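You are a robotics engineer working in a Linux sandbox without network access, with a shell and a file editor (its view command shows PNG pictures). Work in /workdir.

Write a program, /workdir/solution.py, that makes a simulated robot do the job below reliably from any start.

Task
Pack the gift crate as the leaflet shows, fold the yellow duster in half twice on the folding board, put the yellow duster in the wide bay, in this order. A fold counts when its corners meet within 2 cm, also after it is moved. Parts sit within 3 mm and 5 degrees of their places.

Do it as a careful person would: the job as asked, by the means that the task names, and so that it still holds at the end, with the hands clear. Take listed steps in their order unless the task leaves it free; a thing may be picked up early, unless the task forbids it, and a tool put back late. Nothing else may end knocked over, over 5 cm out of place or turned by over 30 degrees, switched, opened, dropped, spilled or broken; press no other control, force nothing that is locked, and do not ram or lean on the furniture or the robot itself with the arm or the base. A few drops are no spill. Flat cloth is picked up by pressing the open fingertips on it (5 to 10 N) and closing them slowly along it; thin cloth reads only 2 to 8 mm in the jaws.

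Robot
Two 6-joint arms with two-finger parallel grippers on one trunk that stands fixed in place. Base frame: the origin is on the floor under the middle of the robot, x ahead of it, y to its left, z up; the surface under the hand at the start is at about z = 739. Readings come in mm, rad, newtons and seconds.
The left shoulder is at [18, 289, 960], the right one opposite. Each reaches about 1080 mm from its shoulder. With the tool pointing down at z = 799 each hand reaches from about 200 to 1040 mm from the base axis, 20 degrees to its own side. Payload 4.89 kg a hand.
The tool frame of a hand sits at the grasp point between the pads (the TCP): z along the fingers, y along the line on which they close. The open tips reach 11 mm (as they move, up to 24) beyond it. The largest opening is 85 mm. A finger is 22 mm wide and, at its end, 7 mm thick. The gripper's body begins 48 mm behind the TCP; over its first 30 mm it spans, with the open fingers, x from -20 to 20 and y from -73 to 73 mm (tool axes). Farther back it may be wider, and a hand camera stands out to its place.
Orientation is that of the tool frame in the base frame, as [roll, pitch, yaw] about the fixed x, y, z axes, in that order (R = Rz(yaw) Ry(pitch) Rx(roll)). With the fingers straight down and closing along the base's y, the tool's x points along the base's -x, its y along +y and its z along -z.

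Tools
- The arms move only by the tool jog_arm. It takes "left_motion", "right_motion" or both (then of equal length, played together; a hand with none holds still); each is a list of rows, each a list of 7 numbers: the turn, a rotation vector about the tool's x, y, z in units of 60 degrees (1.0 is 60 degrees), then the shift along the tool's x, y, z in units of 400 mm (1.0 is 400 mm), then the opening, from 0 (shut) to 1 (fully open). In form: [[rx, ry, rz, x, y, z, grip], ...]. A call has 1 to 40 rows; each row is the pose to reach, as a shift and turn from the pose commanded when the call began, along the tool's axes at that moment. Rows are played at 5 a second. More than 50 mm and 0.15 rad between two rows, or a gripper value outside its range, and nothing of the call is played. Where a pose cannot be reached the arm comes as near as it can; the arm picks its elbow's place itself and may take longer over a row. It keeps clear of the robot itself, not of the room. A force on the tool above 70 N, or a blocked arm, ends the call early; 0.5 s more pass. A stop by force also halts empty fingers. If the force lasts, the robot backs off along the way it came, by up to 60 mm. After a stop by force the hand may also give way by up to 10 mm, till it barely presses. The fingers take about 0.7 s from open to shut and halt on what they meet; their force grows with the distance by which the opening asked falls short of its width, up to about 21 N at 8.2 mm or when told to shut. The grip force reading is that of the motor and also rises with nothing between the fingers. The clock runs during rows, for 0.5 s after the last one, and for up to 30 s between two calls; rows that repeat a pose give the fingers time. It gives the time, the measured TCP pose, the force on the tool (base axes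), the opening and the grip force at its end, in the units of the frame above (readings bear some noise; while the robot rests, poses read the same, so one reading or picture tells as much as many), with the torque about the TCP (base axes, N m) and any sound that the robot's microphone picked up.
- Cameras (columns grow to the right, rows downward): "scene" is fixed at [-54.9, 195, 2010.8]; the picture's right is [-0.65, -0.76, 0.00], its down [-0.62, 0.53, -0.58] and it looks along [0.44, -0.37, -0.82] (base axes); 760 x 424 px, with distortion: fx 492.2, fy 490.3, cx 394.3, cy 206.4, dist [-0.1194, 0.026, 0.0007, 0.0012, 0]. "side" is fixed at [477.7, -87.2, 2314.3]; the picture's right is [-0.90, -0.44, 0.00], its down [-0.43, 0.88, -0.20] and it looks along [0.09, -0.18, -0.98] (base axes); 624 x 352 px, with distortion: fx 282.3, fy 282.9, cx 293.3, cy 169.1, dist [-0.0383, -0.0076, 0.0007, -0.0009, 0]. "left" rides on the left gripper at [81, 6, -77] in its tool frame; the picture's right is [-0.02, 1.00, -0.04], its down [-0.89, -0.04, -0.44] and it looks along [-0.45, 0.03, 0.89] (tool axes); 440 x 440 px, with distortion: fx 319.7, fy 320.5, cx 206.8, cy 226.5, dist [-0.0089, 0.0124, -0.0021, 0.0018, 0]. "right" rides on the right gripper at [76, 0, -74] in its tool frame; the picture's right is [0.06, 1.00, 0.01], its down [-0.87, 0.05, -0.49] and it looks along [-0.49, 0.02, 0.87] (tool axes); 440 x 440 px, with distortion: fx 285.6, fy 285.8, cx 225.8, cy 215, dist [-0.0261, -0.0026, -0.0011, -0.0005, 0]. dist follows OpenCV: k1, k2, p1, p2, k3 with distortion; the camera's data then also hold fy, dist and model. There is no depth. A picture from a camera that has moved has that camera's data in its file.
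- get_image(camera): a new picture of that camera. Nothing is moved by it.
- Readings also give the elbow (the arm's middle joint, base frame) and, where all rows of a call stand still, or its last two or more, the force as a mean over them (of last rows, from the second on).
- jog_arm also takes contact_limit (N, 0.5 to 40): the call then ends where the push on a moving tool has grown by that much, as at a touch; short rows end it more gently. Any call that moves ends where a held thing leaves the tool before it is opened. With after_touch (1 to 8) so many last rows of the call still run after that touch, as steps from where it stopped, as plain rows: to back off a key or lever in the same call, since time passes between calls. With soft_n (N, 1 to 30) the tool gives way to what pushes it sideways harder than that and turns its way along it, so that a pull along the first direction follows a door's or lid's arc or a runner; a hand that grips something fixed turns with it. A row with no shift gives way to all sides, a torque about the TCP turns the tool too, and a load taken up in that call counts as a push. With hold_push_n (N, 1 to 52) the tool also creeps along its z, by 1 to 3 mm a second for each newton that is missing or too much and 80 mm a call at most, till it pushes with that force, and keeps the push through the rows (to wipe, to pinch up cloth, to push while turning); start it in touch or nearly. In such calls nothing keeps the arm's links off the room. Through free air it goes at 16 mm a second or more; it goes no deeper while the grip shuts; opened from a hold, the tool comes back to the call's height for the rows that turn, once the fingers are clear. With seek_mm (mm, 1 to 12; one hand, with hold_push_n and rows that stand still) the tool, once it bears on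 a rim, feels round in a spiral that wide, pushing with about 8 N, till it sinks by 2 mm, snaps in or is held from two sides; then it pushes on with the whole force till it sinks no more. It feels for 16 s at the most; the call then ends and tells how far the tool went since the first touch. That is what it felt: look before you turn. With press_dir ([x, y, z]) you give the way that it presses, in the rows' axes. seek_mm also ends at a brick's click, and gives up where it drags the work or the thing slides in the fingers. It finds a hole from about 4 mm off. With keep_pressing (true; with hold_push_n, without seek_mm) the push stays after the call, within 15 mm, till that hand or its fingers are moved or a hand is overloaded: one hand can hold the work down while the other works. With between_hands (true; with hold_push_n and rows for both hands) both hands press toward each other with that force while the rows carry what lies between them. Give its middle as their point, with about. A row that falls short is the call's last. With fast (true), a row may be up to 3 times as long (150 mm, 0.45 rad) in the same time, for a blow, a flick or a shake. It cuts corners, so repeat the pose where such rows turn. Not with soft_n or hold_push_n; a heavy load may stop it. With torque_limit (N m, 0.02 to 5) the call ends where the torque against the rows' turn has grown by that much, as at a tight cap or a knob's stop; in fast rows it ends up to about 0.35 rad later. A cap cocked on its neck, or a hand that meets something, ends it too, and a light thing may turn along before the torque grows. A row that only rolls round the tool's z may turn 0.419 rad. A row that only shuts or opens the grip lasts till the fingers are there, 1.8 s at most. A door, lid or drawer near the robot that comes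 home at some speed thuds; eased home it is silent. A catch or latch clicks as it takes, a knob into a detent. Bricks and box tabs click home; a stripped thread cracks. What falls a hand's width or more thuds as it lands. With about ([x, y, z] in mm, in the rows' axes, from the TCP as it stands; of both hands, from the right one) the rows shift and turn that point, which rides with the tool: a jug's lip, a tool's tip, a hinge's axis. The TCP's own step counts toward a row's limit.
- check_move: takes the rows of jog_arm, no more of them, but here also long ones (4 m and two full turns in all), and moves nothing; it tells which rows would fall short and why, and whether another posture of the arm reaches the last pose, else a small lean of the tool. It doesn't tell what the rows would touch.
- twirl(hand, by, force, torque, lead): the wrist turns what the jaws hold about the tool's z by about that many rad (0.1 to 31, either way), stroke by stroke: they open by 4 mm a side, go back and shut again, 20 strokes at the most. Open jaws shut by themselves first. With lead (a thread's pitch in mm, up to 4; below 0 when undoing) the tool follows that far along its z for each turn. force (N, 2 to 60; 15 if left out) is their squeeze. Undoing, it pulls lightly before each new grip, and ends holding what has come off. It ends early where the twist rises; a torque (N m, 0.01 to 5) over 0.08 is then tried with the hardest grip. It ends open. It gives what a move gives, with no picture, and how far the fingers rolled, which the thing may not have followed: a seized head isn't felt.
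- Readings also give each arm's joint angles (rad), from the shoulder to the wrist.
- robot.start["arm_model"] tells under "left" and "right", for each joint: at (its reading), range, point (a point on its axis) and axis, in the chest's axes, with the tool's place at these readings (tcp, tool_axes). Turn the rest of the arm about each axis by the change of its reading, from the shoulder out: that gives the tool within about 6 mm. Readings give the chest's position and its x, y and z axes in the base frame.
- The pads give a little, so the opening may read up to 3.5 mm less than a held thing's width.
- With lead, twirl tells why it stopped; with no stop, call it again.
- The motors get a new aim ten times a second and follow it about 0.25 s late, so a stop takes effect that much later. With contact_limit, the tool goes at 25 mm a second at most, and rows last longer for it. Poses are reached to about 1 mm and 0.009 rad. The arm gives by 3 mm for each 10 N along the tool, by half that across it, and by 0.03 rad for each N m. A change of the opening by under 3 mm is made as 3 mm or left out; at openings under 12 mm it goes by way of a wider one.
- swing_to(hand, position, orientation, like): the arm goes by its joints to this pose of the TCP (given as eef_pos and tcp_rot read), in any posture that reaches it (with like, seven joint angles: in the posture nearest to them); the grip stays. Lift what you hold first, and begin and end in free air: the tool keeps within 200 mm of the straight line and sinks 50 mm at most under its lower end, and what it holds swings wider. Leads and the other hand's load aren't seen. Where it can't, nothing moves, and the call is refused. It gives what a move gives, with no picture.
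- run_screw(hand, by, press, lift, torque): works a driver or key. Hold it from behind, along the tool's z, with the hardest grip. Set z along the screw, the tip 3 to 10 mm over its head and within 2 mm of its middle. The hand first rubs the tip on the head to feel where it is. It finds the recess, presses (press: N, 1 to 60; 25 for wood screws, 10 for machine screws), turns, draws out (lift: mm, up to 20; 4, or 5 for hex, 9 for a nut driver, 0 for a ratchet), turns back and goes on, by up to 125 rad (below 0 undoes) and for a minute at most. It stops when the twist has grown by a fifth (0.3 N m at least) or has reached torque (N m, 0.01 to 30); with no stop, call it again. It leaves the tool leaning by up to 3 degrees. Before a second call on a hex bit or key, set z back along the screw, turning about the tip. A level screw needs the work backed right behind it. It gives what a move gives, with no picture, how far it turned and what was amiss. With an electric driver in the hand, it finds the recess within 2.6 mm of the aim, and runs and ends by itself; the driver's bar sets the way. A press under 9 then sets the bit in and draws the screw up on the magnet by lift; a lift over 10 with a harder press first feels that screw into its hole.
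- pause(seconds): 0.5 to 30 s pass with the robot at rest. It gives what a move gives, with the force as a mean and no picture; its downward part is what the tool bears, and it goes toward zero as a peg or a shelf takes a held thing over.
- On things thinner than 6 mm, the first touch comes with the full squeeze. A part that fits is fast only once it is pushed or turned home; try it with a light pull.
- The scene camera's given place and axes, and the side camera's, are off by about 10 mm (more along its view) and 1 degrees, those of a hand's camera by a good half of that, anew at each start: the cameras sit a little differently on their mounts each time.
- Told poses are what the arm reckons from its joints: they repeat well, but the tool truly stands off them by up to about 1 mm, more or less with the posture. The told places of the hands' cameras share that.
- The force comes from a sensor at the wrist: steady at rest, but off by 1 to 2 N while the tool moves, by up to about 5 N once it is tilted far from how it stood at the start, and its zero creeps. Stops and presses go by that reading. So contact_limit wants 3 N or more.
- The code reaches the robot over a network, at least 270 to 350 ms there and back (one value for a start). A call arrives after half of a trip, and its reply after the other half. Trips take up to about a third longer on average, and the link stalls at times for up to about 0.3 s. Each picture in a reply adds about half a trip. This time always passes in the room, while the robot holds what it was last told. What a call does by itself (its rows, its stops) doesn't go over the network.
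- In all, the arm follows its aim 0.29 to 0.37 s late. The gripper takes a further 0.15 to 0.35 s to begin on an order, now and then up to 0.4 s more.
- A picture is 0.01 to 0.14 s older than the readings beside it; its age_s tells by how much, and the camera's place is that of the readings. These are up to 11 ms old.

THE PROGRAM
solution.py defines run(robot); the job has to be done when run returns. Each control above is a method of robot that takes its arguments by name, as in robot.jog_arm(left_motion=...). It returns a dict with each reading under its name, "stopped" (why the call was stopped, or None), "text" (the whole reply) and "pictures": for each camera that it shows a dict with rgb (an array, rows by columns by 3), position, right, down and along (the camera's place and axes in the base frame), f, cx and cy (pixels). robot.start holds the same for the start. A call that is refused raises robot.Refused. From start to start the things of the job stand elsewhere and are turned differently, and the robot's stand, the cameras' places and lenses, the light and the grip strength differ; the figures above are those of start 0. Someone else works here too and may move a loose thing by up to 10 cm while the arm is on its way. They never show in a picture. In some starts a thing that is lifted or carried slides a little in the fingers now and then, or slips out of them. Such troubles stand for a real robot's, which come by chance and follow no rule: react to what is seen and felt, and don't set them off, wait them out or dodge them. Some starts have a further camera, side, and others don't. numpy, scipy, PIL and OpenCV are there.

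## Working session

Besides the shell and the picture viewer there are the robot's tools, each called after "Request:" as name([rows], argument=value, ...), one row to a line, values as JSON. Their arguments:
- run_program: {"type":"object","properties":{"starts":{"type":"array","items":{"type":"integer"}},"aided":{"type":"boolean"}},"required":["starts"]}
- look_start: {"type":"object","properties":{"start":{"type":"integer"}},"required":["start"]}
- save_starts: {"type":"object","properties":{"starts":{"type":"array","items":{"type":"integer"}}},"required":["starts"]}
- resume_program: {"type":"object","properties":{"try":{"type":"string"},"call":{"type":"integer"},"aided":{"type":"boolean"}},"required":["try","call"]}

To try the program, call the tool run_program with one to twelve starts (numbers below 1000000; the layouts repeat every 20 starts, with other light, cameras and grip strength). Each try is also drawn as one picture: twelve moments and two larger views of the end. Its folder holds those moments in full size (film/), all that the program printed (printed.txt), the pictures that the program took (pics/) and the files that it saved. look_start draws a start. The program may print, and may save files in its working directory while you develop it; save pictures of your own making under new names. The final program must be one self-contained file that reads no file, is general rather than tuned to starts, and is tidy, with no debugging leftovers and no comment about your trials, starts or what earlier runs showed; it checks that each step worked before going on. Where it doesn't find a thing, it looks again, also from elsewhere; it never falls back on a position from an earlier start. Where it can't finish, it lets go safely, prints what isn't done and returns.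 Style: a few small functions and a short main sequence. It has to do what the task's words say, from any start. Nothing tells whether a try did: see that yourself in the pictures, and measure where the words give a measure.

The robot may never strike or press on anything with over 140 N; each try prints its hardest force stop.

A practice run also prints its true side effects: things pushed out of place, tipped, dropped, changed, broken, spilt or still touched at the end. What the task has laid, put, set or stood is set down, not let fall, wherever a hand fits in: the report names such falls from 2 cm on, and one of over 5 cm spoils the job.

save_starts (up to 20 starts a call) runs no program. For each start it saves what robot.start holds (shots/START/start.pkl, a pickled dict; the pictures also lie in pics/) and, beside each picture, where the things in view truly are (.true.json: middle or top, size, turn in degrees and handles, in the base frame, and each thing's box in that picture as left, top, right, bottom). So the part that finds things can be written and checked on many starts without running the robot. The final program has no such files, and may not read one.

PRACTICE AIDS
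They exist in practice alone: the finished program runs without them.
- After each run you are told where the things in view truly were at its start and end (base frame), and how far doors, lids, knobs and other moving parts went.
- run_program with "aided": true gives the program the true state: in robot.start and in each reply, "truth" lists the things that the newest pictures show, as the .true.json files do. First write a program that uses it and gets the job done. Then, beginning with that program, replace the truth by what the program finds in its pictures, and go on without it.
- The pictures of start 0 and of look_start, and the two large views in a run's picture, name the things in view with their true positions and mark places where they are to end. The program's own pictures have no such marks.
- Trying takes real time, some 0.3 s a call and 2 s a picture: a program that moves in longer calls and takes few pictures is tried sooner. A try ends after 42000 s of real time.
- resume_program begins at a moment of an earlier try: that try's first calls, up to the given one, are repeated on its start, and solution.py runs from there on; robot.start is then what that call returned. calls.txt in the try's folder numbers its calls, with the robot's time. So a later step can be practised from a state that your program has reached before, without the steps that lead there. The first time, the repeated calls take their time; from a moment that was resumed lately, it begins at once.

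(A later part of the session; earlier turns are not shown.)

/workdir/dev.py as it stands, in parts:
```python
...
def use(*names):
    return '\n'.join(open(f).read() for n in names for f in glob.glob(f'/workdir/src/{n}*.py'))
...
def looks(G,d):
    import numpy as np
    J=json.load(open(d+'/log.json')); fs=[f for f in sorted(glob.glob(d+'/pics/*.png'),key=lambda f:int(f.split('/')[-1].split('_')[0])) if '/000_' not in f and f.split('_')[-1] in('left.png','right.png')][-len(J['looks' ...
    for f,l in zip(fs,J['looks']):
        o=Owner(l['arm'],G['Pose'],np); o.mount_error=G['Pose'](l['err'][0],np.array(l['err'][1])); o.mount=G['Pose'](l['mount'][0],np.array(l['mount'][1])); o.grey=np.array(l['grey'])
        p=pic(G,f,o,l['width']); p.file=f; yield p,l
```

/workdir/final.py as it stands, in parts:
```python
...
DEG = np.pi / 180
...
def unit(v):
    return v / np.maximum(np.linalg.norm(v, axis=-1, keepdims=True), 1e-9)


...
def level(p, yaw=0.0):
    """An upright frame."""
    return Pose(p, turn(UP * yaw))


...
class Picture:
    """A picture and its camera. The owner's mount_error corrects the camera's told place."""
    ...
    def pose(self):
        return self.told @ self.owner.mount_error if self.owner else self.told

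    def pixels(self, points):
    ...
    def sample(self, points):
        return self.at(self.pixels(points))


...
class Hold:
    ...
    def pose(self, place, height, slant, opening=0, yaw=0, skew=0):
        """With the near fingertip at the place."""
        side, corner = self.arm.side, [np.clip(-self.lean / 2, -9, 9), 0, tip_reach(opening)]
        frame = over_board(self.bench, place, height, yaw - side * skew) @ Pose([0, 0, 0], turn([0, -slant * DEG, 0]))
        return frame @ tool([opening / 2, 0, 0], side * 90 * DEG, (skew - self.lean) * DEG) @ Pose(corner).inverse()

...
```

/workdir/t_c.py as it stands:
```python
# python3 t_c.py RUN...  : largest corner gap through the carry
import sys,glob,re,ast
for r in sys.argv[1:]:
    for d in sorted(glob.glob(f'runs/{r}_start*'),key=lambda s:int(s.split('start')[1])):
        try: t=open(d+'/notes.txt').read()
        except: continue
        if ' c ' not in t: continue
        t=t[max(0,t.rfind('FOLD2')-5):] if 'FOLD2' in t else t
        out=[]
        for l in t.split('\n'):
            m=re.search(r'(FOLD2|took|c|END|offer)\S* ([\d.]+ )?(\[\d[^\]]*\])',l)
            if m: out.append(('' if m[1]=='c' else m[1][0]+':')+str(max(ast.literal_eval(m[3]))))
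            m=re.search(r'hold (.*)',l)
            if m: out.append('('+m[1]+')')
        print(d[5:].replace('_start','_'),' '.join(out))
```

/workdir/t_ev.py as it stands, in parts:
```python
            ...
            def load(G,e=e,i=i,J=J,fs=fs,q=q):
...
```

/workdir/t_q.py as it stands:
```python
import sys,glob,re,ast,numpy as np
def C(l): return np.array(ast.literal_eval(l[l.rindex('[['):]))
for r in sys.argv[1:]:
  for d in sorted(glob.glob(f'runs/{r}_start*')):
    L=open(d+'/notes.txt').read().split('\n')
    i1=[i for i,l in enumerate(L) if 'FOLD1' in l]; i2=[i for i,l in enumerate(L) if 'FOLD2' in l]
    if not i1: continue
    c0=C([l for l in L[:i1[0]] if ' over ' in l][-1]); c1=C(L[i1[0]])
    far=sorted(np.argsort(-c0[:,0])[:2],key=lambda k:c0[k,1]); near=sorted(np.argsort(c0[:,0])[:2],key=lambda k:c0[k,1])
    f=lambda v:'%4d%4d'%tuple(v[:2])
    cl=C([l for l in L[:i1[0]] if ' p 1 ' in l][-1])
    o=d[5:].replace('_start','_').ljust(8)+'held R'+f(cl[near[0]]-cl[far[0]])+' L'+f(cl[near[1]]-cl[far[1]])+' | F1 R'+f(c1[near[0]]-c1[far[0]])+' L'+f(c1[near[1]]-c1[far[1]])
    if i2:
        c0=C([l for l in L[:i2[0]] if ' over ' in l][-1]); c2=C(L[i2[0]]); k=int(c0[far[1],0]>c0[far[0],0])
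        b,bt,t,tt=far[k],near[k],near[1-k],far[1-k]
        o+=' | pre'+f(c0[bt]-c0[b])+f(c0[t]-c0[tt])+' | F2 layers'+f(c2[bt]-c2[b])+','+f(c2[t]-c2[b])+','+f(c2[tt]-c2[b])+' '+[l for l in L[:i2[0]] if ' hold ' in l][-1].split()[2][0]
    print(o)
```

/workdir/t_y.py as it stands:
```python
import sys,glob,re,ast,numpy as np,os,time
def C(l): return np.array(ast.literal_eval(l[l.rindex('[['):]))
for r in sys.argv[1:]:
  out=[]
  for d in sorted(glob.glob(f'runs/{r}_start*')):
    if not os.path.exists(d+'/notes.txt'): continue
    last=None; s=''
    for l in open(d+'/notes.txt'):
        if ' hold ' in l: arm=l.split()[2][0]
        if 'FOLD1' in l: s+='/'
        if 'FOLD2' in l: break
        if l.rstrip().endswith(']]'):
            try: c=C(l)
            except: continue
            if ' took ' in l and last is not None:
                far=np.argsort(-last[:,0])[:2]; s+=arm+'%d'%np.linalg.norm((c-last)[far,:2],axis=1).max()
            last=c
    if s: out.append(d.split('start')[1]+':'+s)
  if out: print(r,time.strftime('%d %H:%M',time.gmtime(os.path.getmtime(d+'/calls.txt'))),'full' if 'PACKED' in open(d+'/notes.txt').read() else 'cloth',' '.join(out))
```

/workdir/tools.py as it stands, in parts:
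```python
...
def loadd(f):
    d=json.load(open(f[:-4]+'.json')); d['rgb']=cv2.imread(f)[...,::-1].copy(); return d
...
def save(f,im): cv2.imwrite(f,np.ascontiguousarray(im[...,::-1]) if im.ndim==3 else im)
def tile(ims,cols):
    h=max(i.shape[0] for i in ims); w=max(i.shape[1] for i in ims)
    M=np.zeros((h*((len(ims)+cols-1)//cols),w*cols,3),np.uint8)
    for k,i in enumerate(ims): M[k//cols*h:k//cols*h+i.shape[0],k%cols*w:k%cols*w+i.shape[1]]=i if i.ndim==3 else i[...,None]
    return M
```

Request:
run_program(starts=[1030,1033,1037,1049,1051,1052,1054,1056,1060,1061,1063,1066], aided=true)

```text
start 1030: the program ran to its end; ended at 1272 s after 665 calls; force stops 0; side effects: none; picture: runs/098_start1030/film.png
truly, at the start (base frame, mm): long pale divider middle [531.0, -216.0, 764.0], turned 81.0 degrees; short dark divider middle [568.0, -222.0, 764.0], turned -99.0 degrees; long pale divider middle [677.0, -239.0, 764.0], turned -99.0 degrees; short dark divider middle [604.0, -228.0, 764.0], turned -99.0 degrees; name board middle [643.0, -220.0, 764.0], turned 79.0 degrees; feed bottle middle [402.0, -130.0, 785.0], turned -2.0 degrees; twine spool middle [503.0, -116.0, 772.0], turned 140.0 degrees; oil bottle middle [508.0, -338.0, 785.0], turned -96.0 degrees; seedling pot middle [574.0, -341.0, 771.0], turned 100.0 degrees; wax jar middle [459.0, -165.0, 771.0], turned 77.0 degrees; seedling pot middle [367.0, -243.0, 771.0], turned 83.0 degrees; yellow duster middle [583.0, 302.0, 760.0], its own corners [[636.0, 367.0, 743.0], [676.0, 305.0, 747.0], [487.0, 250.0, 743.0], [546.0, 374.0, 743.0]], 30% lying open; folding board top [582.0, 292.0, 742.0], turned -99.0 degrees; wide bay top [458.0, 21.0, 743.0], turned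 -97.0 degrees; gift crate middle [520.0, 14.0, 763.0], turned -97.0 degrees; leaflet middle [822.0, -36.0, 862.0], turned -98.0 degrees
truly, at the end (base frame, mm): long pale divider middle [614.0, 1.0, 765.0], turned -97.0 degrees; short dark divider middle [613.0, 31.0, 765.0], turned -7.0 degrees; long pale divider middle [552.0, 9.0, 765.0], turned -97.0 degrees; short dark divider middle [606.0, -28.0, 765.0], turned -7.0 degrees; name board middle [367.0, 33.0, 765.0], turned 82.0 degrees; feed bottle middle [651.0, 56.0, 791.0], turned 14.0 degrees; twine spool middle [643.0, -4.0, 778.0], turned -158.0 degrees; oil bottle middle [637.0, -63.0, 791.0], turned -64.0 degrees; seedling pot middle [575.0, -55.0, 777.0], turned 173.0 degrees; wax jar middle [582.0, 6.0, 777.0], turned 50.0 degrees; seedling pot middle [590.0, 64.0, 777.0], turned 83.0 degrees; yellow duster middle [456.0, 19.0, 749.0], its own corners [[403.0, 87.0, 750.0], [405.0, 85.0, 752.0], [393.0, 83.0, 752.0], [404.0, 83.0, 747.0]], 26% lying open; folding board top [582.0, 292.0, 742.0], turned -99.0 degrees; wide bay top [457.0, 21.0, 743.0], turned -97.0 degrees; gift crate middle [519.0, 13.0, 763.0], turned -97.0 degrees; leaflet middle [822.0, -36.0, 862.0], turned -98.0 degrees
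Done: the crate is packed and the folded duster lies in its wide bay.

start 1033: the program ran to its end; ended at 1142 s after 618 calls; force stops 0; side effects: none; picture: runs/098_start1033/film.png
truly, at the start (base frame, mm): long pale divider middle [829.0, 63.0, 772.0], turned -77.0 degrees; short dark divider middle [761.0, 48.0, 772.0], turned -77.0 degrees; long pale divider middle [727.0, 40.0, 772.0], turned 103.0 degrees; short dark divider middle [795.0, 56.0, 772.0], turned -77.0 degrees; name board middle [863.0, 71.0, 772.0], turned 103.0 degrees; feed bottle middle [584.0, -3.0, 792.0], turned 75.0 degrees; twine spool middle [658.0, -40.0, 780.0], turned 153.0 degrees; oil bottle middle [597.0, -100.0, 792.0], turned 27.0 degrees; seedling pot middle [533.0, -33.0, 779.0], turned -76.0 degrees; wax jar middle [559.0, 80.0, 779.0], turned -110.0 degrees; seedling pot middle [660.0, 96.0, 779.0], turned 20.0 degrees; yellow duster middle [571.0, 527.0, 769.0], its own corners [[622.0, 634.0, 770.0], [665.0, 566.0, 757.0], [501.0, 420.0, 753.0], [473.0, 575.0, 753.0]], 37% lying open; folding board top [583.0, 531.0, 752.0], turned -77.0 degrees; wide bay top [562.0, 227.0, 753.0], turned -79.0 degrees; gift crate middle [621.0, 238.0, 771.0], turned -79.0 degrees
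truly, at the end (base frame, mm): long pale divider middle [654.0, 245.0, 773.0], turned -79.0 degrees; short dark divider middle [714.0, 227.0, 773.0], turned 11.0 degrees; long pale divider middle [712.0, 256.0, 773.0], turned 101.0 degrees; short dark divider middle [703.0, 283.0, 773.0], turned 11.0 degrees; name board middle [480.0, 209.0, 773.0], turned 101.0 degrees; feed bottle middle [730.0, 317.0, 798.0], turned 104.0 degrees; twine spool middle [741.0, 261.0, 786.0], turned -179.0 degrees; oil bottle middle [753.0, 206.0, 798.0], turned 55.0 degrees; seedling pot middle [673.0, 306.0, 785.0], turned 11.0 degrees; wax jar middle [683.0, 250.0, 785.0], turned -142.0 degrees; seedling pot middle [694.0, 195.0, 785.0], turned 11.0 degrees; yellow duster middle [573.0, 229.0, 756.0], its own corners [[508.0, 284.0, 754.0], [505.0, 280.0, 754.0], [503.0, 282.0, 755.0], [501.0, 279.0, 755.0]], 27% lying open; folding board top [583.0, 531.0, 752.0], turned -77.0 degrees; wide bay top [564.0, 227.0, 753.0], turned -79.0 degrees; gift crate middle [622.0, 238.0, 771.0], turned -79.0 degrees; leaflet middle [977.0, 222.0, 887.0], turned -72.0 degrees
Done: the crate is packed and the folded duster lies in its wide bay.

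start 1037: the program ran to its end; ended at 1364 s after 709 calls; force stops 0; side effects: none; picture: runs/098_start1037/film.png
truly, at the start (base frame, mm): long pale divider middle [770.0, -334.0, 769.0], turned -93.0 degrees; short dark divider middle [702.0, -330.0, 769.0], turned -93.0 degrees; long pale divider middle [803.0, -336.0, 769.0], turned -93.0 degrees; short dark divider middle [736.0, -337.0, 769.0], turned -91.0 degrees; name board middle [669.0, -329.0, 769.0], turned -93.0 degrees; feed bottle middle [501.0, -344.0, 788.0], turned 110.0 degrees; twine spool middle [571.0, -255.0, 776.0], turned -96.0 degrees; oil bottle middle [473.0, -214.0, 788.0], turned -116.0 degrees; seedling pot middle [623.0, -432.0, 776.0], turned -78.0 degrees; wax jar middle [467.0, -416.0, 775.0], turned -11.0 degrees; seedling pot middle [592.0, -375.0, 776.0], turned -85.0 degrees; yellow duster middle [652.0, 225.0, 766.0], its own corners [[739.0, 288.0, 762.0], [727.0, 206.0, 754.0], [546.0, 185.0, 751.0], [614.0, 319.0, 751.0]], 35% lying open; folding board top [660.0, 182.0, 750.0], turned -93.0 degrees; wide bay top [564.0, -109.0, 751.0], turned -102.0 degrees; gift crate middle [620.0, -121.0, 768.0], turned -102.0 degrees; wooden pot middle [860.0, -644.0, 1212.0], turned -91.0 degrees
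truly, at the end (base frame, mm): long pale divider middle [705.0, -140.0, 770.0], turned -102.0 degrees; short dark divider middle [707.0, -112.0, 770.0], turned -12.0 degrees; long pale divider middle [649.0, -127.0, 770.0], turned -102.0 degrees; short dark divider middle [695.0, -166.0, 770.0], turned -12.0 degrees; name board middle [481.0, -91.0, 770.0], turned 78.0 degrees; feed bottle middle [744.0, -92.0, 794.0], turned 130.0 degrees; twine spool middle [734.0, -146.0, 782.0], turned -90.0 degrees; oil bottle middle [721.0, -200.0, 794.0], turned -125.0 degrees; seedling pot middle [665.0, -187.0, 782.0], turned -13.0 degrees; wax jar middle [677.0, -133.0, 781.0], turned 53.0 degrees; seedling pot middle [687.0, -79.0, 782.0], turned -103.0 degrees; yellow duster middle [567.0, -112.0, 755.0], its own corners [[522.0, -39.0, 754.0], [519.0, -41.0, 755.0], [508.0, -44.0, 759.0], [527.0, -42.0, 752.0]], 27% lying open; folding board top [660.0, 182.0, 750.0], turned -93.0 degrees; wide bay top [563.0, -108.0, 751.0], turned -102.0 degrees; gift crate middle [619.0, -121.0, 768.0], turned -102.0 degrees; leaflet middle [965.0, -209.0, 871.0], turned -82.0 degrees
Done: the crate is packed and the folded duster lies in its wide bay.

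start 1049: the program ran to its end; ended at 1131 s after 614 calls; force stops 0; side effects: none; picture: runs/098_start1049/film.png
truly, at the start (base frame, mm): long pale divider middle [815.0, 8.0, 759.0], turned -76.0 degrees; short dark divider middle [750.0, -8.0, 759.0], turned -76.0 degrees; long pale divider middle [848.0, 17.0, 759.0], turned -76.0 degrees; short dark divider middle [782.0, 0.0, 759.0], turned -76.0 degrees; name board middle [718.0, -20.0, 759.0], turned -74.0 degrees; feed bottle middle [556.0, 21.0, 779.0], turned -100.0 degrees; twine spool middle [654.0, 51.0, 766.0], turned -46.0 degrees; oil bottle middle [523.0, -22.0, 779.0], turned 119.0 degrees; seedling pot middle [662.0, -104.0, 766.0], turned 113.0 degrees; wax jar middle [618.0, -32.0, 765.0], turned 8.0 degrees; seedling pot middle [596.0, -119.0, 766.0], turned -68.0 degrees; yellow duster middle [552.0, 456.0, 755.0], its own corners [[612.0, 560.0, 754.0], [643.0, 504.0, 740.0], [478.0, 364.0, 740.0], [450.0, 503.0, 740.0]], 38% lying open; folding board top [560.0, 471.0, 740.0], turned -76.0 degrees; wide bay top [567.0, 201.0, 741.0], turned -73.0 degrees; gift crate middle [622.0, 218.0, 758.0], turned -73.0 degrees
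truly, at the end (base frame, mm): long pale divider middle [711.0, 244.0, 760.0], turned -73.0 degrees; short dark divider middle [715.0, 217.0, 760.0], turned 17.0 degrees; long pale divider middle [656.0, 228.0, 760.0], turned -73.0 degrees; short dark divider middle [699.0, 270.0, 760.0], turned 16.0 degrees; name board middle [489.0, 178.0, 760.0], turned -73.0 degrees; feed bottle middle [723.0, 306.0, 784.0], turned -67.0 degrees; twine spool middle [737.0, 253.0, 772.0], turned -28.0 degrees; oil bottle middle [754.0, 200.0, 784.0], turned 137.0 degrees; seedling pot middle [699.0, 183.0, 772.0], turned 17.0 degrees; wax jar middle [684.0, 236.0, 771.0], turned -4.0 degrees; seedling pot middle [667.0, 290.0, 772.0], turned -73.0 degrees; yellow duster middle [572.0, 202.0, 743.0], its own corners [[496.0, 241.0, 741.0], [495.0, 237.0, 742.0], [492.0, 241.0, 743.0], [493.0, 234.0, 744.0]], 26% lying open; folding board top [560.0, 471.0, 740.0], turned -76.0 degrees; wide bay top [570.0, 203.0, 741.0], turned -73.0 degrees; gift crate middle [625.0, 219.0, 758.0], turned -73.0 degrees; leaflet middle [982.0, 222.0, 859.0], turned -73.0 degrees
Done: the crate is packed and the folded duster lies in its wide bay.

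start 1051: the program ran to its end; ended at 1204 s after 605 calls; force stops 0; side effects: none; picture: runs/098_start1051/film.png
truly, at the start (base frame, mm): long pale divider middle [623.0, -393.0, 758.0], turned -103.0 degrees; short dark divider middle [551.0, -377.0, 758.0], turned -103.0 degrees; long pale divider middle [656.0, -410.0, 758.0], turned -104.0 degrees; short dark divider middle [587.0, -385.0, 758.0], turned -103.0 degrees; name board middle [517.0, -362.0, 758.0], turned -105.0 degrees; feed bottle middle [698.0, -518.0, 779.0], turned 9.0 degrees; twine spool middle [360.0, -349.0, 766.0], turned 166.0 degrees; oil bottle middle [394.0, -251.0, 779.0], turned 143.0 degrees; seedling pot middle [433.0, -351.0, 765.0], turned 108.0 degrees; wax jar middle [401.0, -440.0, 765.0], turned -82.0 degrees; seedling pot middle [332.0, -428.0, 765.0], turned -168.0 degrees; yellow duster middle [580.0, 133.0, 753.0], its own corners [[695.0, 159.0, 745.0], [670.0, 87.0, 749.0], [461.0, 105.0, 737.0], [586.0, 211.0, 742.0]], 35% lying open; folding board top [599.0, 135.0, 737.0], turned -103.0 degrees; wide bay top [480.0, -111.0, 738.0], turned -106.0 degrees; gift crate middle [540.0, -128.0, 757.0], turned -106.0 degrees; leaflet middle [865.0, -236.0, 862.0], turned -107.0 degrees
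truly, at the end (base frame, mm): long pale divider middle [632.0, -155.0, 759.0], turned -106.0 degrees; short dark divider middle [620.0, -182.0, 759.0], turned -16.0 degrees; long pale divider middle [572.0, -138.0, 759.0], turned -106.0 degrees; short dark divider middle [635.0, -124.0, 759.0], turned -16.0 degrees; name board middle [393.0, -86.0, 759.0], turned -106.0 degrees; feed bottle middle [677.0, -106.0, 785.0], turned 51.0 degrees; twine spool middle [661.0, -163.0, 772.0], turned 177.0 degrees; oil bottle middle [645.0, -221.0, 785.0], turned 140.0 degrees; seedling pot middle [585.0, -203.0, 771.0], turned 74.0 degrees; wax jar middle [602.0, -145.0, 771.0], turned -10.0 degrees; seedling pot middle [618.0, -89.0, 771.0], turned 164.0 degrees; yellow duster middle [485.0, -107.0, 740.0], its own corners [[444.0, -36.0, 738.0], [437.0, -36.0, 740.0], [434.0, -33.0, 741.0], [433.0, -34.0, 742.0]], 26% lying open; folding board top [599.0, 135.0, 737.0], turned -103.0 degrees; wide bay top [480.0, -111.0, 738.0], turned -106.0 degrees; gift crate middle [539.0, -128.0, 757.0], turned -106.0 degrees; leaflet middle [865.0, -236.0, 862.0], turned -107.0 degrees
Done: the crate is packed and the folded duster lies in its wide bay.

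start 1052: the program ran to its end; ended at 1207 s after 631 calls; force stops 0; side effects: none; picture: runs/098_start1052/film.png
truly, at the start (base frame, mm): long pale divider middle [787.0, -36.0, 762.0], turned -83.0 degrees; short dark divider middle [718.0, -39.0, 762.0], turned -82.0 degrees; long pale divider middle [821.0, -24.0, 762.0], turned -82.0 degrees; short dark divider middle [752.0, -34.0, 762.0], turned -82.0 degrees; name board middle [686.0, -59.0, 762.0], turned -80.0 degrees; feed bottle middle [648.0, -156.0, 781.0], turned -92.0 degrees; twine spool middle [552.0, -135.0, 769.0], turned 79.0 degrees; oil bottle middle [441.0, 40.0, 781.0], turned -143.0 degrees; seedling pot middle [507.0, -2.0, 769.0], turned -78.0 degrees; wax jar middle [622.0, 29.0, 768.0], turned 40.0 degrees; seedling pot middle [628.0, -66.0, 769.0], turned 106.0 degrees; yellow duster middle [552.0, 407.0, 759.0], its own corners [[613.0, 500.0, 759.0], [636.0, 434.0, 754.0], [448.0, 333.0, 742.0], [559.0, 476.0, 753.0]], 29% lying open; folding board top [577.0, 456.0, 742.0], turned -82.0 degrees; wide bay top [535.0, 164.0, 742.0], turned -90.0 degrees; gift crate middle [595.0, 164.0, 761.0], turned -90.0 degrees; wooden pot middle [934.0, -316.0, 1207.0], turned -80.0 degrees
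truly, at the end (base frame, mm): long pale divider middle [685.0, 163.0, 763.0], turned -90.0 degrees; short dark divider middle [680.0, 192.0, 763.0], turned 0.0 degrees; long pale divider middle [626.0, 164.0, 763.0], turned -90.0 degrees; short dark divider middle [681.0, 135.0, 763.0], turned 0.0 degrees; name board middle [449.0, 163.0, 763.0], turned -90.0 degrees; feed bottle middle [715.0, 219.0, 787.0], turned -55.0 degrees; twine spool middle [715.0, 163.0, 775.0], turned 101.0 degrees; oil bottle middle [715.0, 105.0, 787.0], turned -124.0 degrees; seedling pot middle [655.0, 219.0, 775.0], turned -90.0 degrees; wax jar middle [656.0, 164.0, 774.0], turned 2.0 degrees; seedling pot middle [654.0, 106.0, 775.0], turned 180.0 degrees; yellow duster middle [535.0, 164.0, 745.0], its own corners [[471.0, 217.0, 743.0], [469.0, 214.0, 744.0], [463.0, 219.0, 746.0], [460.0, 212.0, 746.0]], 26% lying open; folding board top [577.0, 456.0, 742.0], turned -82.0 degrees; wide bay top [535.0, 164.0, 742.0], turned -90.0 degrees; gift crate middle [594.0, 163.0, 761.0], turned -90.0 degrees; leaflet middle [950.0, 227.0, 863.0], turned -75.0 degrees
Done: the crate is packed and the folded duster lies in its wide bay.

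start 1054: the program ran to its end; ended at 1302 s after 663 calls; force stops 0; side effects: none; picture: runs/098_start1054/film.png
truly, at the start (base frame, mm): long pale divider middle [785.0, -79.0, 776.0], turned -86.0 degrees; short dark divider middle [713.0, -75.0, 776.0], turned -84.0 degrees; long pale divider middle [751.0, -88.0, 776.0], turned 97.0 degrees; short dark divider middle [820.0, -64.0, 776.0], turned 96.0 degrees; name board middle [677.0, -78.0, 776.0], turned -84.0 degrees; feed bottle middle [514.0, -119.0, 796.0], turned -104.0 degrees; twine spool middle [600.0, -24.0, 783.0], turned -82.0 degrees; oil bottle middle [497.0, -200.0, 796.0], turned 105.0 degrees; seedling pot middle [617.0, -189.0, 783.0], turned -56.0 degrees; wax jar middle [510.0, -30.0, 782.0], turned -107.0 degrees; seedling pot middle [606.0, -104.0, 783.0], turned -79.0 degrees; yellow duster middle [613.0, 396.0, 772.0], its own corners [[679.0, 491.0, 769.0], [695.0, 417.0, 769.0], [538.0, 304.0, 755.0], [510.0, 427.0, 755.0]], 33% lying open; folding board top [595.0, 426.0, 755.0], turned -84.0 degrees; wide bay top [555.0, 130.0, 756.0], turned -90.0 degrees; gift crate middle [616.0, 130.0, 775.0], turned -90.0 degrees; wooden pot middle [918.0, -361.0, 1217.0], turned -82.0 degrees
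truly, at the end (base frame, mm): long pale divider middle [652.0, 130.0, 777.0], turned -89.0 degrees; short dark divider middle [709.0, 159.0, 777.0], turned 1.0 degrees; long pale divider middle [713.0, 131.0, 777.0], turned 91.0 degrees; short dark divider middle [710.0, 102.0, 777.0], turned 1.0 degrees; name board middle [469.0, 128.0, 777.0], turned -89.0 degrees; feed bottle middle [743.0, 191.0, 802.0], turned -79.0 degrees; twine spool middle [743.0, 131.0, 790.0], turned -72.0 degrees; oil bottle middle [745.0, 72.0, 802.0], turned 130.0 degrees; seedling pot middle [683.0, 72.0, 789.0], turned 1.0 degrees; wax jar middle [683.0, 130.0, 789.0], turned -127.0 degrees; seedling pot middle [681.0, 189.0, 789.0], turned -89.0 degrees; yellow duster middle [560.0, 124.0, 760.0], its own corners [[497.0, 184.0, 757.0], [498.0, 180.0, 758.0], [499.0, 188.0, 758.0], [494.0, 178.0, 759.0]], 26% lying open; folding board top [595.0, 426.0, 755.0], turned -84.0 degrees; wide bay top [557.0, 129.0, 756.0], turned -89.0 degrees; gift crate middle [619.0, 130.0, 775.0], turned -89.0 degrees; leaflet middle [955.0, 153.0, 876.0], turned -88.0 degrees
Done: the crate is packed and the folded duster lies in its wide bay.

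start 1056: the program ran to its end; ended at 1155 s after 611 calls; force stops 0; side effects: none; picture: runs/098_start1056/film.png
truly, at the start (base frame, mm): long pale divider middle [654.0, -365.0, 756.0], turned -97.0 degrees; short dark divider middle [584.0, -356.0, 756.0], turned -97.0 degrees; long pale divider middle [689.0, -369.0, 756.0], turned -97.0 degrees; short dark divider middle [551.0, -342.0, 756.0], turned 82.0 degrees; name board middle [619.0, -360.0, 756.0], turned 83.0 degrees; feed bottle middle [376.0, -310.0, 776.0], turned -155.0 degrees; twine spool middle [460.0, -279.0, 764.0], turned -144.0 degrees; oil bottle middle [750.0, -434.0, 776.0], turned -111.0 degrees; seedling pot middle [488.0, -374.0, 763.0], turned 30.0 degrees; wax jar middle [379.0, -426.0, 763.0], turned -175.0 degrees; seedling pot middle [408.0, -368.0, 763.0], turned 59.0 degrees; yellow duster middle [565.0, 167.0, 753.0], its own corners [[657.0, 207.0, 741.0], [653.0, 131.0, 748.0], [440.0, 138.0, 736.0], [592.0, 226.0, 747.0]], 31% lying open; folding board top [582.0, 159.0, 736.0], turned -97.0 degrees; wide bay top [459.0, -123.0, 737.0], turned -101.0 degrees; gift crate middle [518.0, -134.0, 755.0], turned -101.0 degrees; leaflet middle [881.0, -173.0, 859.0], turned -103.0 degrees
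truly, at the end (base frame, mm): long pale divider middle [608.0, -152.0, 757.0], turned -101.0 degrees; short dark divider middle [609.0, -123.0, 757.0], turned -11.0 degrees; long pale divider middle [550.0, -141.0, 757.0], turned -100.0 degrees; short dark divider middle [598.0, -179.0, 757.0], turned -10.0 degrees; name board middle [374.0, -107.0, 757.0], turned 79.0 degrees; feed bottle middle [648.0, -100.0, 782.0], turned -130.0 degrees; twine spool middle [637.0, -157.0, 770.0], turned -148.0 degrees; oil bottle middle [627.0, -214.0, 782.0], turned -100.0 degrees; seedling pot middle [569.0, -202.0, 769.0], turned -11.0 degrees; wax jar middle [579.0, -147.0, 769.0], turned -88.0 degrees; seedling pot middle [590.0, -90.0, 769.0], turned -10.0 degrees; yellow duster middle [464.0, -126.0, 742.0], its own corners [[410.0, -60.0, 737.0], [424.0, -60.0, 738.0], [411.0, -55.0, 742.0], [400.0, -61.0, 740.0]], 27% lying open; folding board top [582.0, 159.0, 736.0], turned -97.0 degrees; wide bay top [459.0, -124.0, 737.0], turned -101.0 degrees; gift crate middle [518.0, -135.0, 755.0], turned -101.0 degrees; leaflet middle [881.0, -173.0, 859.0], turned -103.0 degrees
Done: the crate is packed and the folded duster lies in its wide bay.

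start 1060: the program ran to its end; ended at 1187 s after 602 calls; force stops 0; side effects: none; picture: runs/098_start1060/film.png
truly, at the start (base frame, mm): long pale divider middle [762.0, -275.0, 763.0], turned -96.0 degrees; short dark divider middle [695.0, -268.0, 763.0], turned -96.0 degrees; long pale divider middle [797.0, -271.0, 763.0], turned -97.0 degrees; short dark divider middle [727.0, -279.0, 763.0], turned -98.0 degrees; name board middle [661.0, -264.0, 763.0], turned -96.0 degrees; feed bottle middle [501.0, -171.0, 782.0], turned 104.0 degrees; twine spool middle [476.0, -328.0, 770.0], turned -69.0 degrees; oil bottle middle [625.0, -371.0, 782.0], turned 167.0 degrees; seedling pot middle [588.0, -196.0, 770.0], turned 156.0 degrees; wax jar middle [718.0, -384.0, 769.0], turned -3.0 degrees; seedling pot middle [526.0, -274.0, 770.0], turned 149.0 degrees; yellow duster middle [656.0, 206.0, 759.0], its own corners [[726.0, 296.0, 768.0], [745.0, 225.0, 744.0], [578.0, 151.0, 744.0], [647.0, 267.0, 749.0]], 32% lying open; folding board top [682.0, 247.0, 744.0], turned -96.0 degrees; wide bay top [579.0, -21.0, 744.0], turned -107.0 degrees; gift crate middle [634.0, -38.0, 762.0], turned -107.0 degrees
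truly, at the end (base frame, mm): long pale divider middle [718.0, -63.0, 764.0], turned -107.0 degrees; short dark divider middle [706.0, -88.0, 764.0], turned -17.0 degrees; long pale divider middle [664.0, -47.0, 764.0], turned -107.0 degrees; short dark divider middle [722.0, -35.0, 764.0], turned -17.0 degrees; name board middle [500.0, 5.0, 764.0], turned -107.0 degrees; feed bottle middle [762.0, -20.0, 788.0], turned 111.0 degrees; twine spool middle [746.0, -72.0, 776.0], turned -65.0 degrees; oil bottle middle [731.0, -125.0, 788.0], turned -174.0 degrees; seedling pot middle [675.0, -108.0, 776.0], turned 164.0 degrees; wax jar middle [692.0, -55.0, 775.0], turned 106.0 degrees; seedling pot middle [708.0, -2.0, 776.0], turned -107.0 degrees; yellow duster middle [581.0, -22.0, 747.0], its own corners [[533.0, 50.0, 745.0], [533.0, 46.0, 750.0], [538.0, 55.0, 751.0], [537.0, 50.0, 752.0]], 26% lying open; folding board top [682.0, 247.0, 744.0], turned -96.0 degrees; wide bay top [580.0, -21.0, 744.0], turned -107.0 degrees; gift crate middle [635.0, -38.0, 762.0], turned -107.0 degrees; leaflet middle [979.0, -158.0, 871.0], turned -91.0 degrees
Done: the crate is packed and the folded duster lies in its wide bay.

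start 1061: the program ran to its end; ended at 1142 s after 607 calls; force stops 0; side effects: none; picture: runs/098_start1061/film.png
truly, at the start (base frame, mm): long pale divider middle [660.0, -335.0, 758.0], turned 84.0 degrees; short dark divider middle [696.0, -339.0, 758.0], turned -96.0 degrees; long pale divider middle [802.0, -350.0, 758.0], turned -96.0 degrees; short dark divider middle [732.0, -340.0, 758.0], turned -96.0 degrees; name board middle [765.0, -360.0, 758.0], turned 85.0 degrees; feed bottle middle [448.0, -367.0, 778.0], turned 140.0 degrees; twine spool middle [586.0, -232.0, 765.0], turned 16.0 degrees; oil bottle middle [496.0, -266.0, 778.0], turned -174.0 degrees; seedling pot middle [570.0, -386.0, 765.0], turned 165.0 degrees; wax jar middle [691.0, -457.0, 764.0], turned -82.0 degrees; seedling pot middle [563.0, -304.0, 765.0], turned -123.0 degrees; yellow duster middle [664.0, 200.0, 754.0], its own corners [[719.0, 267.0, 738.0], [750.0, 199.0, 753.0], [563.0, 125.0, 738.0], [652.0, 275.0, 750.0]], 32% lying open; folding board top [681.0, 175.0, 737.0], turned -96.0 degrees; wide bay top [586.0, -89.0, 738.0], turned -96.0 degrees; gift crate middle [646.0, -96.0, 757.0], turned -96.0 degrees
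truly, at the end (base frame, mm): long pale divider middle [738.0, -105.0, 759.0], turned 85.0 degrees; short dark divider middle [731.0, -133.0, 759.0], turned -6.0 degrees; long pale divider middle [679.0, -99.0, 759.0], turned -96.0 degrees; short dark divider middle [736.0, -75.0, 759.0], turned -5.0 degrees; name board middle [499.0, -82.0, 759.0], turned 84.0 degrees; feed bottle middle [774.0, -50.0, 784.0], turned 171.0 degrees; twine spool middle [768.0, -108.0, 771.0], turned 16.0 degrees; oil bottle middle [763.0, -165.0, 784.0], turned -173.0 degrees; seedling pot middle [703.0, -159.0, 771.0], turned 175.0 degrees; wax jar middle [708.0, -102.0, 770.0], turned 24.0 degrees; seedling pot middle [713.0, -43.0, 771.0], turned -95.0 degrees; yellow duster middle [588.0, -92.0, 742.0], its own corners [[532.0, -26.0, 739.0], [533.0, -28.0, 741.0], [531.0, -24.0, 743.0], [531.0, -28.0, 743.0]], 26% lying open; folding board top [681.0, 175.0, 737.0], turned -96.0 degrees; wide bay top [585.0, -90.0, 738.0], turned -96.0 degrees; gift crate middle [646.0, -96.0, 757.0], turned -96.0 degrees; leaflet middle [980.0, -166.0, 859.0], turned -91.0 degrees
Done: the crate is packed and the folded duster lies in its wide bay.

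start 1063: the program ran to its end; ended at 1398 s after 762 calls; force stops 0; side effects: none; picture: runs/098_start1063/film.png
truly, at the start (base frame, mm): long pale divider middle [584.0, -97.0, 767.0], turned -84.0 degrees; short dark divider middle [616.0, -94.0, 767.0], turned -84.0 degrees; long pale divider middle [712.0, -84.0, 767.0], turned -84.0 degrees; short dark divider middle [648.0, -90.0, 767.0], turned -84.0 degrees; name board middle [680.0, -87.0, 767.0], turned -84.0 degrees; feed bottle middle [511.0, -72.0, 785.0], turned -146.0 degrees; twine spool middle [452.0, -74.0, 774.0], turned -22.0 degrees; oil bottle middle [380.0, -57.0, 785.0], turned 131.0 degrees; seedling pot middle [538.0, -181.0, 773.0], turned 64.0 degrees; wax jar middle [444.0, -208.0, 773.0], turned 36.0 degrees; seedling pot middle [389.0, -124.0, 773.0], turned 104.0 degrees; yellow duster middle [515.0, 427.0, 766.0], its own corners [[591.0, 508.0, 758.0], [596.0, 433.0, 765.0], [417.0, 363.0, 749.0], [501.0, 491.0, 772.0]], 31% lying open; folding board top [493.0, 406.0, 749.0], turned -84.0 degrees; wide bay top [455.0, 139.0, 749.0], turned -94.0 degrees; gift crate middle [510.0, 136.0, 766.0], turned -94.0 degrees; wooden pot middle [819.0, -379.0, 1215.0], turned -82.0 degrees
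truly, at the end (base frame, mm): long pale divider middle [595.0, 131.0, 768.0], turned -93.0 degrees; short dark divider middle [592.0, 158.0, 768.0], turned -3.0 degrees; long pale divider middle [541.0, 134.0, 768.0], turned -93.0 degrees; short dark divider middle [591.0, 104.0, 768.0], turned -3.0 degrees; name board middle [377.0, 143.0, 768.0], turned -93.0 degrees; feed bottle middle [626.0, 182.0, 791.0], turned -110.0 degrees; twine spool middle [622.0, 131.0, 779.0], turned -1.0 degrees; oil bottle middle [620.0, 78.0, 791.0], turned 151.0 degrees; seedling pot middle [565.0, 80.0, 779.0], turned -3.0 degrees; wax jar middle [569.0, 132.0, 778.0], turned 27.0 degrees; seedling pot middle [570.0, 185.0, 779.0], turned 87.0 degrees; yellow duster middle [459.0, 138.0, 752.0], its own corners [[397.0, 200.0, 751.0], [400.0, 201.0, 752.0], [390.0, 194.0, 752.0], [408.0, 200.0, 750.0]], 27% lying open; folding board top [493.0, 406.0, 749.0], turned -84.0 degrees; wide bay top [457.0, 139.0, 749.0], turned -93.0 degrees; gift crate middle [512.0, 136.0, 766.0], turned -93.0 degrees; leaflet middle [857.0, 157.0, 883.0], turned -76.0 degrees
Done: the crate is packed and the folded duster lies in its wide bay.

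start 1066: the program ran to its end; ended at 1485 s after 752 calls; force stops 0; side effects: none; picture: runs/098_start1066/film.png
truly, at the start (base frame, mm): long pale divider middle [706.0, -343.0, 772.0], turned -98.0 degrees; short dark divider middle [632.0, -332.0, 772.0], turned -98.0 degrees; long pale divider middle [743.0, -348.0, 772.0], turned -98.0 degrees; short dark divider middle [669.0, -337.0, 772.0], turned -98.0 degrees; name board middle [595.0, -326.0, 772.0], turned -98.0 degrees; feed bottle middle [498.0, -251.0, 794.0], turned -137.0 degrees; twine spool middle [408.0, -335.0, 780.0], turned 154.0 degrees; oil bottle middle [444.0, -272.0, 794.0], turned 169.0 degrees; seedling pot middle [496.0, -358.0, 780.0], turned -133.0 degrees; wax jar middle [400.0, -399.0, 779.0], turned 157.0 degrees; seedling pot middle [648.0, -462.0, 780.0], turned 82.0 degrees; yellow duster middle [616.0, 173.0, 767.0], its own corners [[714.0, 225.0, 756.0], [708.0, 145.0, 758.0], [495.0, 153.0, 751.0], [634.0, 237.0, 770.0]], 31% lying open; folding board top [641.0, 182.0, 751.0], turned -98.0 degrees; wide bay top [528.0, -111.0, 752.0], turned -99.0 degrees; gift crate middle [590.0, -121.0, 771.0], turned -99.0 degrees; wooden pot middle [763.0, -659.0, 1218.0], turned -96.0 degrees
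truly, at the end (base frame, mm): long pale divider middle [688.0, -136.0, 773.0], turned -99.0 degrees; short dark divider middle [679.0, -165.0, 773.0], turned -8.0 degrees; long pale divider middle [626.0, -126.0, 773.0], turned -98.0 degrees; short dark divider middle [688.0, -106.0, 773.0], turned -9.0 degrees; name board middle [439.0, -98.0, 773.0], turned -99.0 degrees; feed bottle middle [729.0, -82.0, 800.0], turned -122.0 degrees; twine spool middle [719.0, -140.0, 787.0], turned 124.0 degrees; oil bottle middle [711.0, -201.0, 800.0], turned 169.0 degrees; seedling pot middle [666.0, -71.0, 786.0], turned -99.0 degrees; wax jar middle [657.0, -132.0, 786.0], turned -127.0 degrees; seedling pot middle [649.0, -191.0, 786.0], turned 172.0 degrees; yellow duster middle [533.0, -114.0, 754.0], its own corners [[478.0, -43.0, 754.0], [479.0, -46.0, 755.0], [485.0, -45.0, 753.0], [484.0, -43.0, 754.0]], 26% lying open; folding board top [641.0, 182.0, 751.0], turned -98.0 degrees; wide bay top [529.0, -112.0, 752.0], turned -99.0 degrees; gift crate middle [592.0, -121.0, 771.0], turned -99.0 degrees; leaflet middle [938.0, -231.0, 871.0], turned -105.0 degrees
Done: the crate is packed and the folded duster lies in its wide bay.
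```

```bash
cd /workdir && grep -E 'CRASH|FAILED' runs/098*/notes.txt; python3 t_all.py 098; python3 t_c.py 098; python3 t_y.py 098; python3 t_q.py 098 | cut -c1-9,63-
```

```text
  5 098_1051 ov  19  15 w 1.6 1.6 j   0   5 dy  -4 -12 E   3  -4,   1  -3 F2 10 END 11
  5 098_1061 ov  23  16 w 1.6 1.6 j   0   2 dy -13 -12 E  -4   3,   4  -2 F2 8 END 4
  5 098_1033 ov  18  13 w 1.5 1.5 j   0   1 dy   8  -7 E   4   1,  -3   5 F2 13 END 8
  5 098_1049 ov  14  19 w 1.7 1.7 j   0   1 dy   3  -1 E   1   3,   3   5 F2 10 END 8
  6 098_1054 ov  14  19 w 1.6 1.6 j   1   3 dy   5   5 E  -2   6,  -2   4 F2 12 END 11
  7 098_1063 ov  26  21 w 1.4 1.4 j   0   0 dy   2   4 E   4  -4,  -7   1 F2 19 END 19
  8 098_1066 ov  16  12 w 1.6 1.6 j   0   0 dy   0  -5 E   0  -8,   3   3 F2 6 END 7
  8 098_1060 ov  17  18 w 1.5 1.5 j   1   1 dy  -7   1 E   1   8,  -2   6 F2 12 END 10
  8 098_1030 ov  20  15 w 1.5 1.5 j   1   1 dy  -2   9 E   0  -1,  -6  -6 F2 11 END 12
 12 098_1052 ov  18  22 w 1.5 1.5 j   1   7 dy  21   0 E   0  12,   2  -1 F2 16 END 12
 13 098_1056 ov  12  13 w 1.6 1.6 j   0   0 dy   0  -3 E -13   0, -10   0 F2 19 END 24
 13 098_1037 ov  21  19 w 1.6 1.6 j   0   0 dy   4   6 E   5   0, -13   3 F2 19 END 20
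098_1030 F:11 (right -73 0 0 48 50) t:10 9 11 11 11 11 13 12 14 18 24 16 11 11 E:12
098_1033 F:13 (right -71 25 0 48 162) t:13 13 13 13 12 13 13 14 13 13 9 19 8 8 E:8
098_1037 F:19 (right -72 25 0 48 26) t:20 19 20 19 19 19 20 20 20 20 31 21 20 20 E:20
098_1049 F:10 (right -72 25 15 40 82) t:10 9 8 8 8 7 8 7 6 8 11 9 5 5 E:8
098_1051 F:10 (right -72 0 0 48 40) t:7 8 7 9 7 7 8 9 8 11 21 12 10 10 E:11
098_1052 F:16 (right -72 25 15 40 83) t:15 13 14 12 13 13 12 13 12 13 25 12 11 12 E:12
098_1054 F:12 (right -75 25 0 40 67) t:13 13 13 13 13 13 13 13 13 11 13 9 8 9 E:11
098_1056 F:19 (right -74 0 0 40 50) t:20 20 20 20 21 21 22 22 22 22 22 21 23 23 E:24
098_1060 F:12 (right -70 25 0 56 7) t:11 12 12 12 12 11 11 12 12 12 20 13 10 10 E:10
098_1061 F:8 (right -71 25 0 56 12) t:7 6 6 7 5 5 5 6 5 8 19 6 5 5 E:4
098_1063 F:19 (right -70 25 15 40 50) t:19 18 18 18 18 17 17 16 16 17 24 25 18 20 E:19
098_1066 F:6 (right -74 0 0 48 37) t:7 6 7 6 7 7 6 7 6 5 20 9 7 7 E:7
098 01 00:00 full 1030:r1l1/l0 1033:r0l1/l0 1037:r0l0/r0 1049:r0l1/l0 1051:r0l5/r0 1052:r1l7/l0 1054:r1l3/l0 1056:r0l0/r0 1060:r1l1/l0 1061:r0l2/r0 1063:r0r0l0/r1 1066:r0l0/r0
098_1030he  -1  -2   5  -7 | F2 layers   4  -1,  -3  -6,  -5   4 l
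098_1033he  -5   5  -7  -4 | F2 layers  -5   5,   1  -2, -10   6 l
098_1037he  -5  10  -5 -12 | F2 layers  -1   8,  -1   6,  -6  18 r
098_1049he  -5   0  -7   1 | F2 layers  -5   0,   1  -4,  -9  -1 l
098_1051he  -3   5  -3  -2 | F2 layers  -3   7,   6   1,   1   5 r
098_1052he -10   1  -7  -3 | F2 layers  -9   0,   2  -2, -11   8 l
098_1054he  -9  -2  -4  -5 | F2 layers  -8  -1,   4  -6,  -2  -2 l
098_1056he   0 -17   0  -7 | F2 layers   1 -16,   4  -4,  -1   3 r
098_1060he  -9   3  -7  -4 | F2 layers -10   1,   1  -3, -10   2 l
098_1061he  -4  -5   2   3 | F2 layers  -5  -4,  -3  -2,  -5  -4 r
098_1063he  -2  12  -2  -8 | F2 layers   0  12,   1   5,  -8  17 r
098_1066he   2   2  -3   6 | F2 layers   2   1,   4   3,  -2   2 r
```

```bash
cd /workdir; cp -r src src_098; cat > t_leaf.py <<'E'
from dev import *
exec(use('a_','b_','c_'))
ims=[]
for d in sorted(glob.glob('runs/09[078]_start*')):
    J=json.load(open(d+'/log.json')); t=[k for l in J['looks'] for k in l['truth'] if k['name']=='leaflet']
    if not t: continue
    t=t[0]; p=Picture(loadd(d+'/pics/000_scene.png')); u,v=p.pixels(np.array(t['centre'])).astype(int)
    im=np.pad(p.rgb,((80,80),(80,80),(0,0)))[v+30:v+130,u+30:u+130]; im=cv2.resize(im,None,fx=2,fy=2,interpolation=cv2.INTER_CUBIC)
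    cv2.putText(im,d[-4:],(2,14),0,.5,(255,0,0)); ims.append(im)
print(len(ims),t)
save('v/a.png',tile(ims[:30],6))
E
python3 t_leaf.py; grep -n -A22 'def kit' src/*.py | cut -d- -f3- | cut -c1-150
```

```text
36 {'name': 'leaflet', 'centre': [938.0, -231.0, 871.0], 'size': [396.0, 181.0, 250.0], 'yaw': -105.0, 'tilt': 0, 'foot_top_z': [746.0, 996.0]}
src/d_things.py:270:def kit():
    """The parts in the leaflet's order, each with its place in the crate: x, y and turn in degrees."""
    long = ("long divider", 165, ([0.22, 0.06, -0.08], [0.35, 0.07, 0.12]), [0.2, 0.07, -0.09],
            Marks((-27.8, 27.8), range(22, 31), [5.5, 0, 0]))
    short = ("short divider", 123, ([-0.24, 0.21, -0.2], [0.35, 0.09, 0.15]), [-0.38, 0.22, -0.22],
             Marks((-53.7, 3.8), range(9, 18), [5.5, 0, 0]), True)
    name = ("name board", 165, ([-0.6, 0.72, 0], [0.35, 0.2, 0.3]), [-0.65, 0.73, 0.04],
            Marks((-34, -32.5, 4.5, 6), range(15, 22), [0, 0, 12]))
    bottle = [(11.05, 70, 86.8), (18.3, 0, 55)]
    feed = [(ring(6, 86.8), [0.65, 0, 0.05], [0.35, 0.08, 0.15]), (ring(16, 57), [-0.2, -0.3, -0.1], [0.6, 0.2, 0.2])]
    oil = [(ring(6, 86.8), [-0.43, 0, 0.08], [0.4, 0.08, 0.13]), (ring(16, 57), [-0.7, 0.25, -0.15], [0.4, 0.15, 0.2])]
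    spool = ([(20.75, 0, 62.6)], [(ring(14, 62.6), [0.32, 0.17, -0.26], [0.35, 0.09, 0.16])], (4.5, 58))
    wax = ([(21.65, 0, 60.7)], [(ring(14, 60.7), [0.38, 0.19, -0.85], [0.35, 0.12, 0.3])], (8, 39))
    return {Slat(*long): (88.3, 0, 90), Slat(*long): (30.7, 0, 90),
            Slat(*short): (84.4, 27.8, 0), Slat(*short): (84.4, -27.8, 0),
            Round("twine spool", *spool, ([-0.7, 0.42, -0.07], [0, 0.17, -0.23])): (117.3, 0, 0),
            Round("feed bottle", bottle, feed, (9, 43), ([0.3, -0.03, -0.03], [-0.15, -0.43, -0.27])): (117.3, 55.5, 0),
            Round("oil bottle", bottle, oil, (9, 43), ([0.25, 0.09, -0.16], [-0.7, 0.35, -0.22])): (117.3, -55.5, 0),
            Pot(): (59.5, 55.5, 0), Pot(): (59.5, -55.5, 0),
            Round("wax jar", *wax, ([0.45, 0.04, -0.05], [0.2, 0.22, -0.78])): (59.5, 0, 0),
            Slat(*name): (-141.5, 0, 90)}
```

View /workdir/v/a.png

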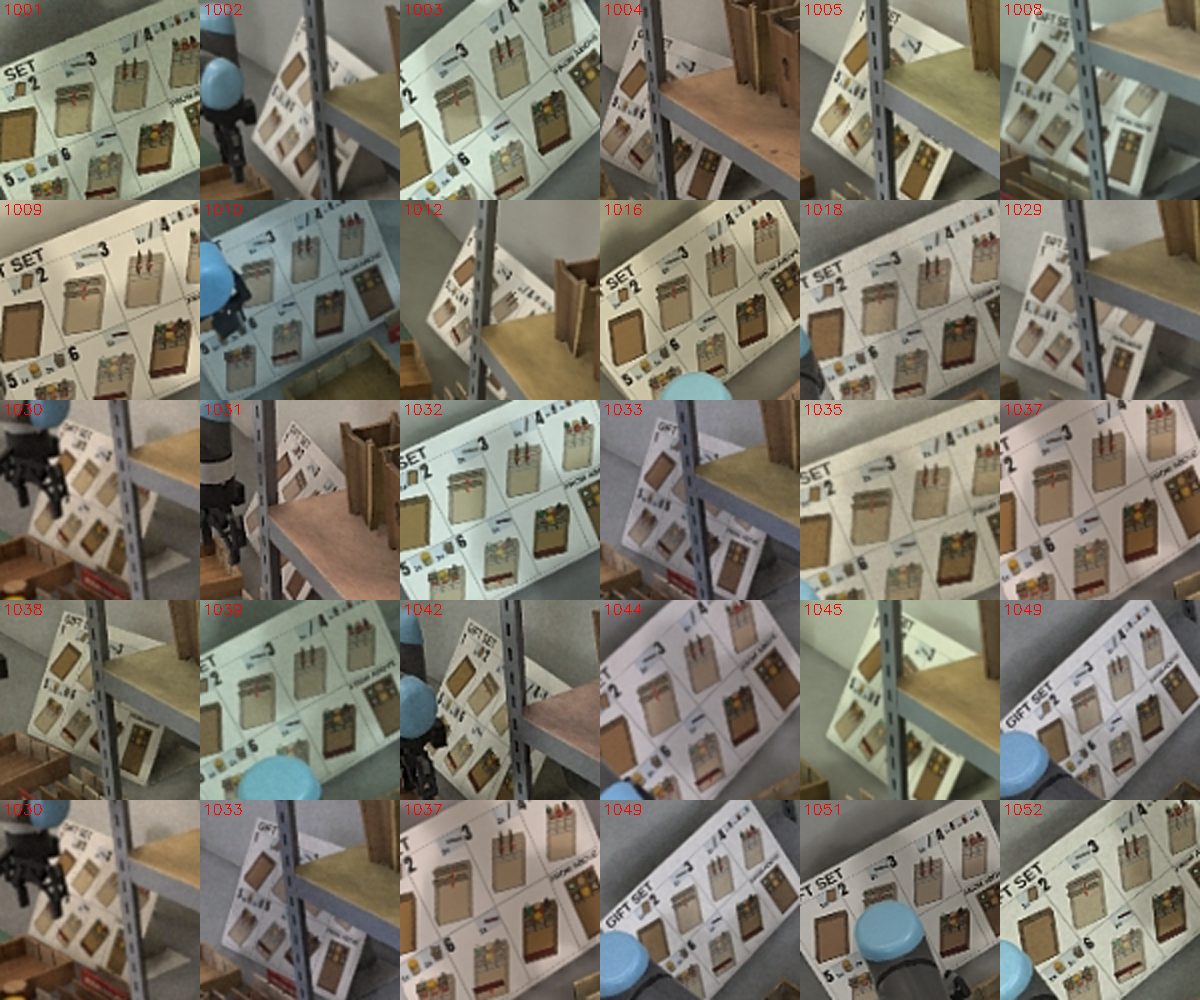

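```bash
cd /workdir && cat > t_leaf2.py <<'E'
from dev import *
exec(use('a_','b_','c_'))
ims=[]
for d in ['097_start1035','098_start1056','098_start1037','097_start1038','097_start1039','098_start1061']:
    L=list(looks(globals(),'runs/'+d)); t=[k for p,l in L for k in l['truth'] if k['name']=='leaflet'][0]
    w,dp,h=t['size']; F=level(t['centre'],(t['yaw']+90)*DEG)
    u,v=np.meshgrid(np.linspace(.5,-.5,520),np.linspace(.0,-.5,190)); P=F(np.stack([v*dp-4,u*w,v*h],-1))
    sc=lambda p:p.sample(P[::10,::10])[1].mean()**2*abs(unit(p.pose.p-F.p)@F.R@unit(np.array([-h,0,dp])))/np.linalg.norm(p.pose.p-F.p)
    p=max((p for p,l in L),key=sc); im=np.uint8(np.clip(np.exp(p.sample(P)[0])-12,0,255)); cv2.putText(im,d[-4:],(2,14),0,.5,(255,0,0)); ims.append(im)
save('v/a.png',tile(ims,2))
E
python3 t_leaf2.py
```

```text
(no output)
```

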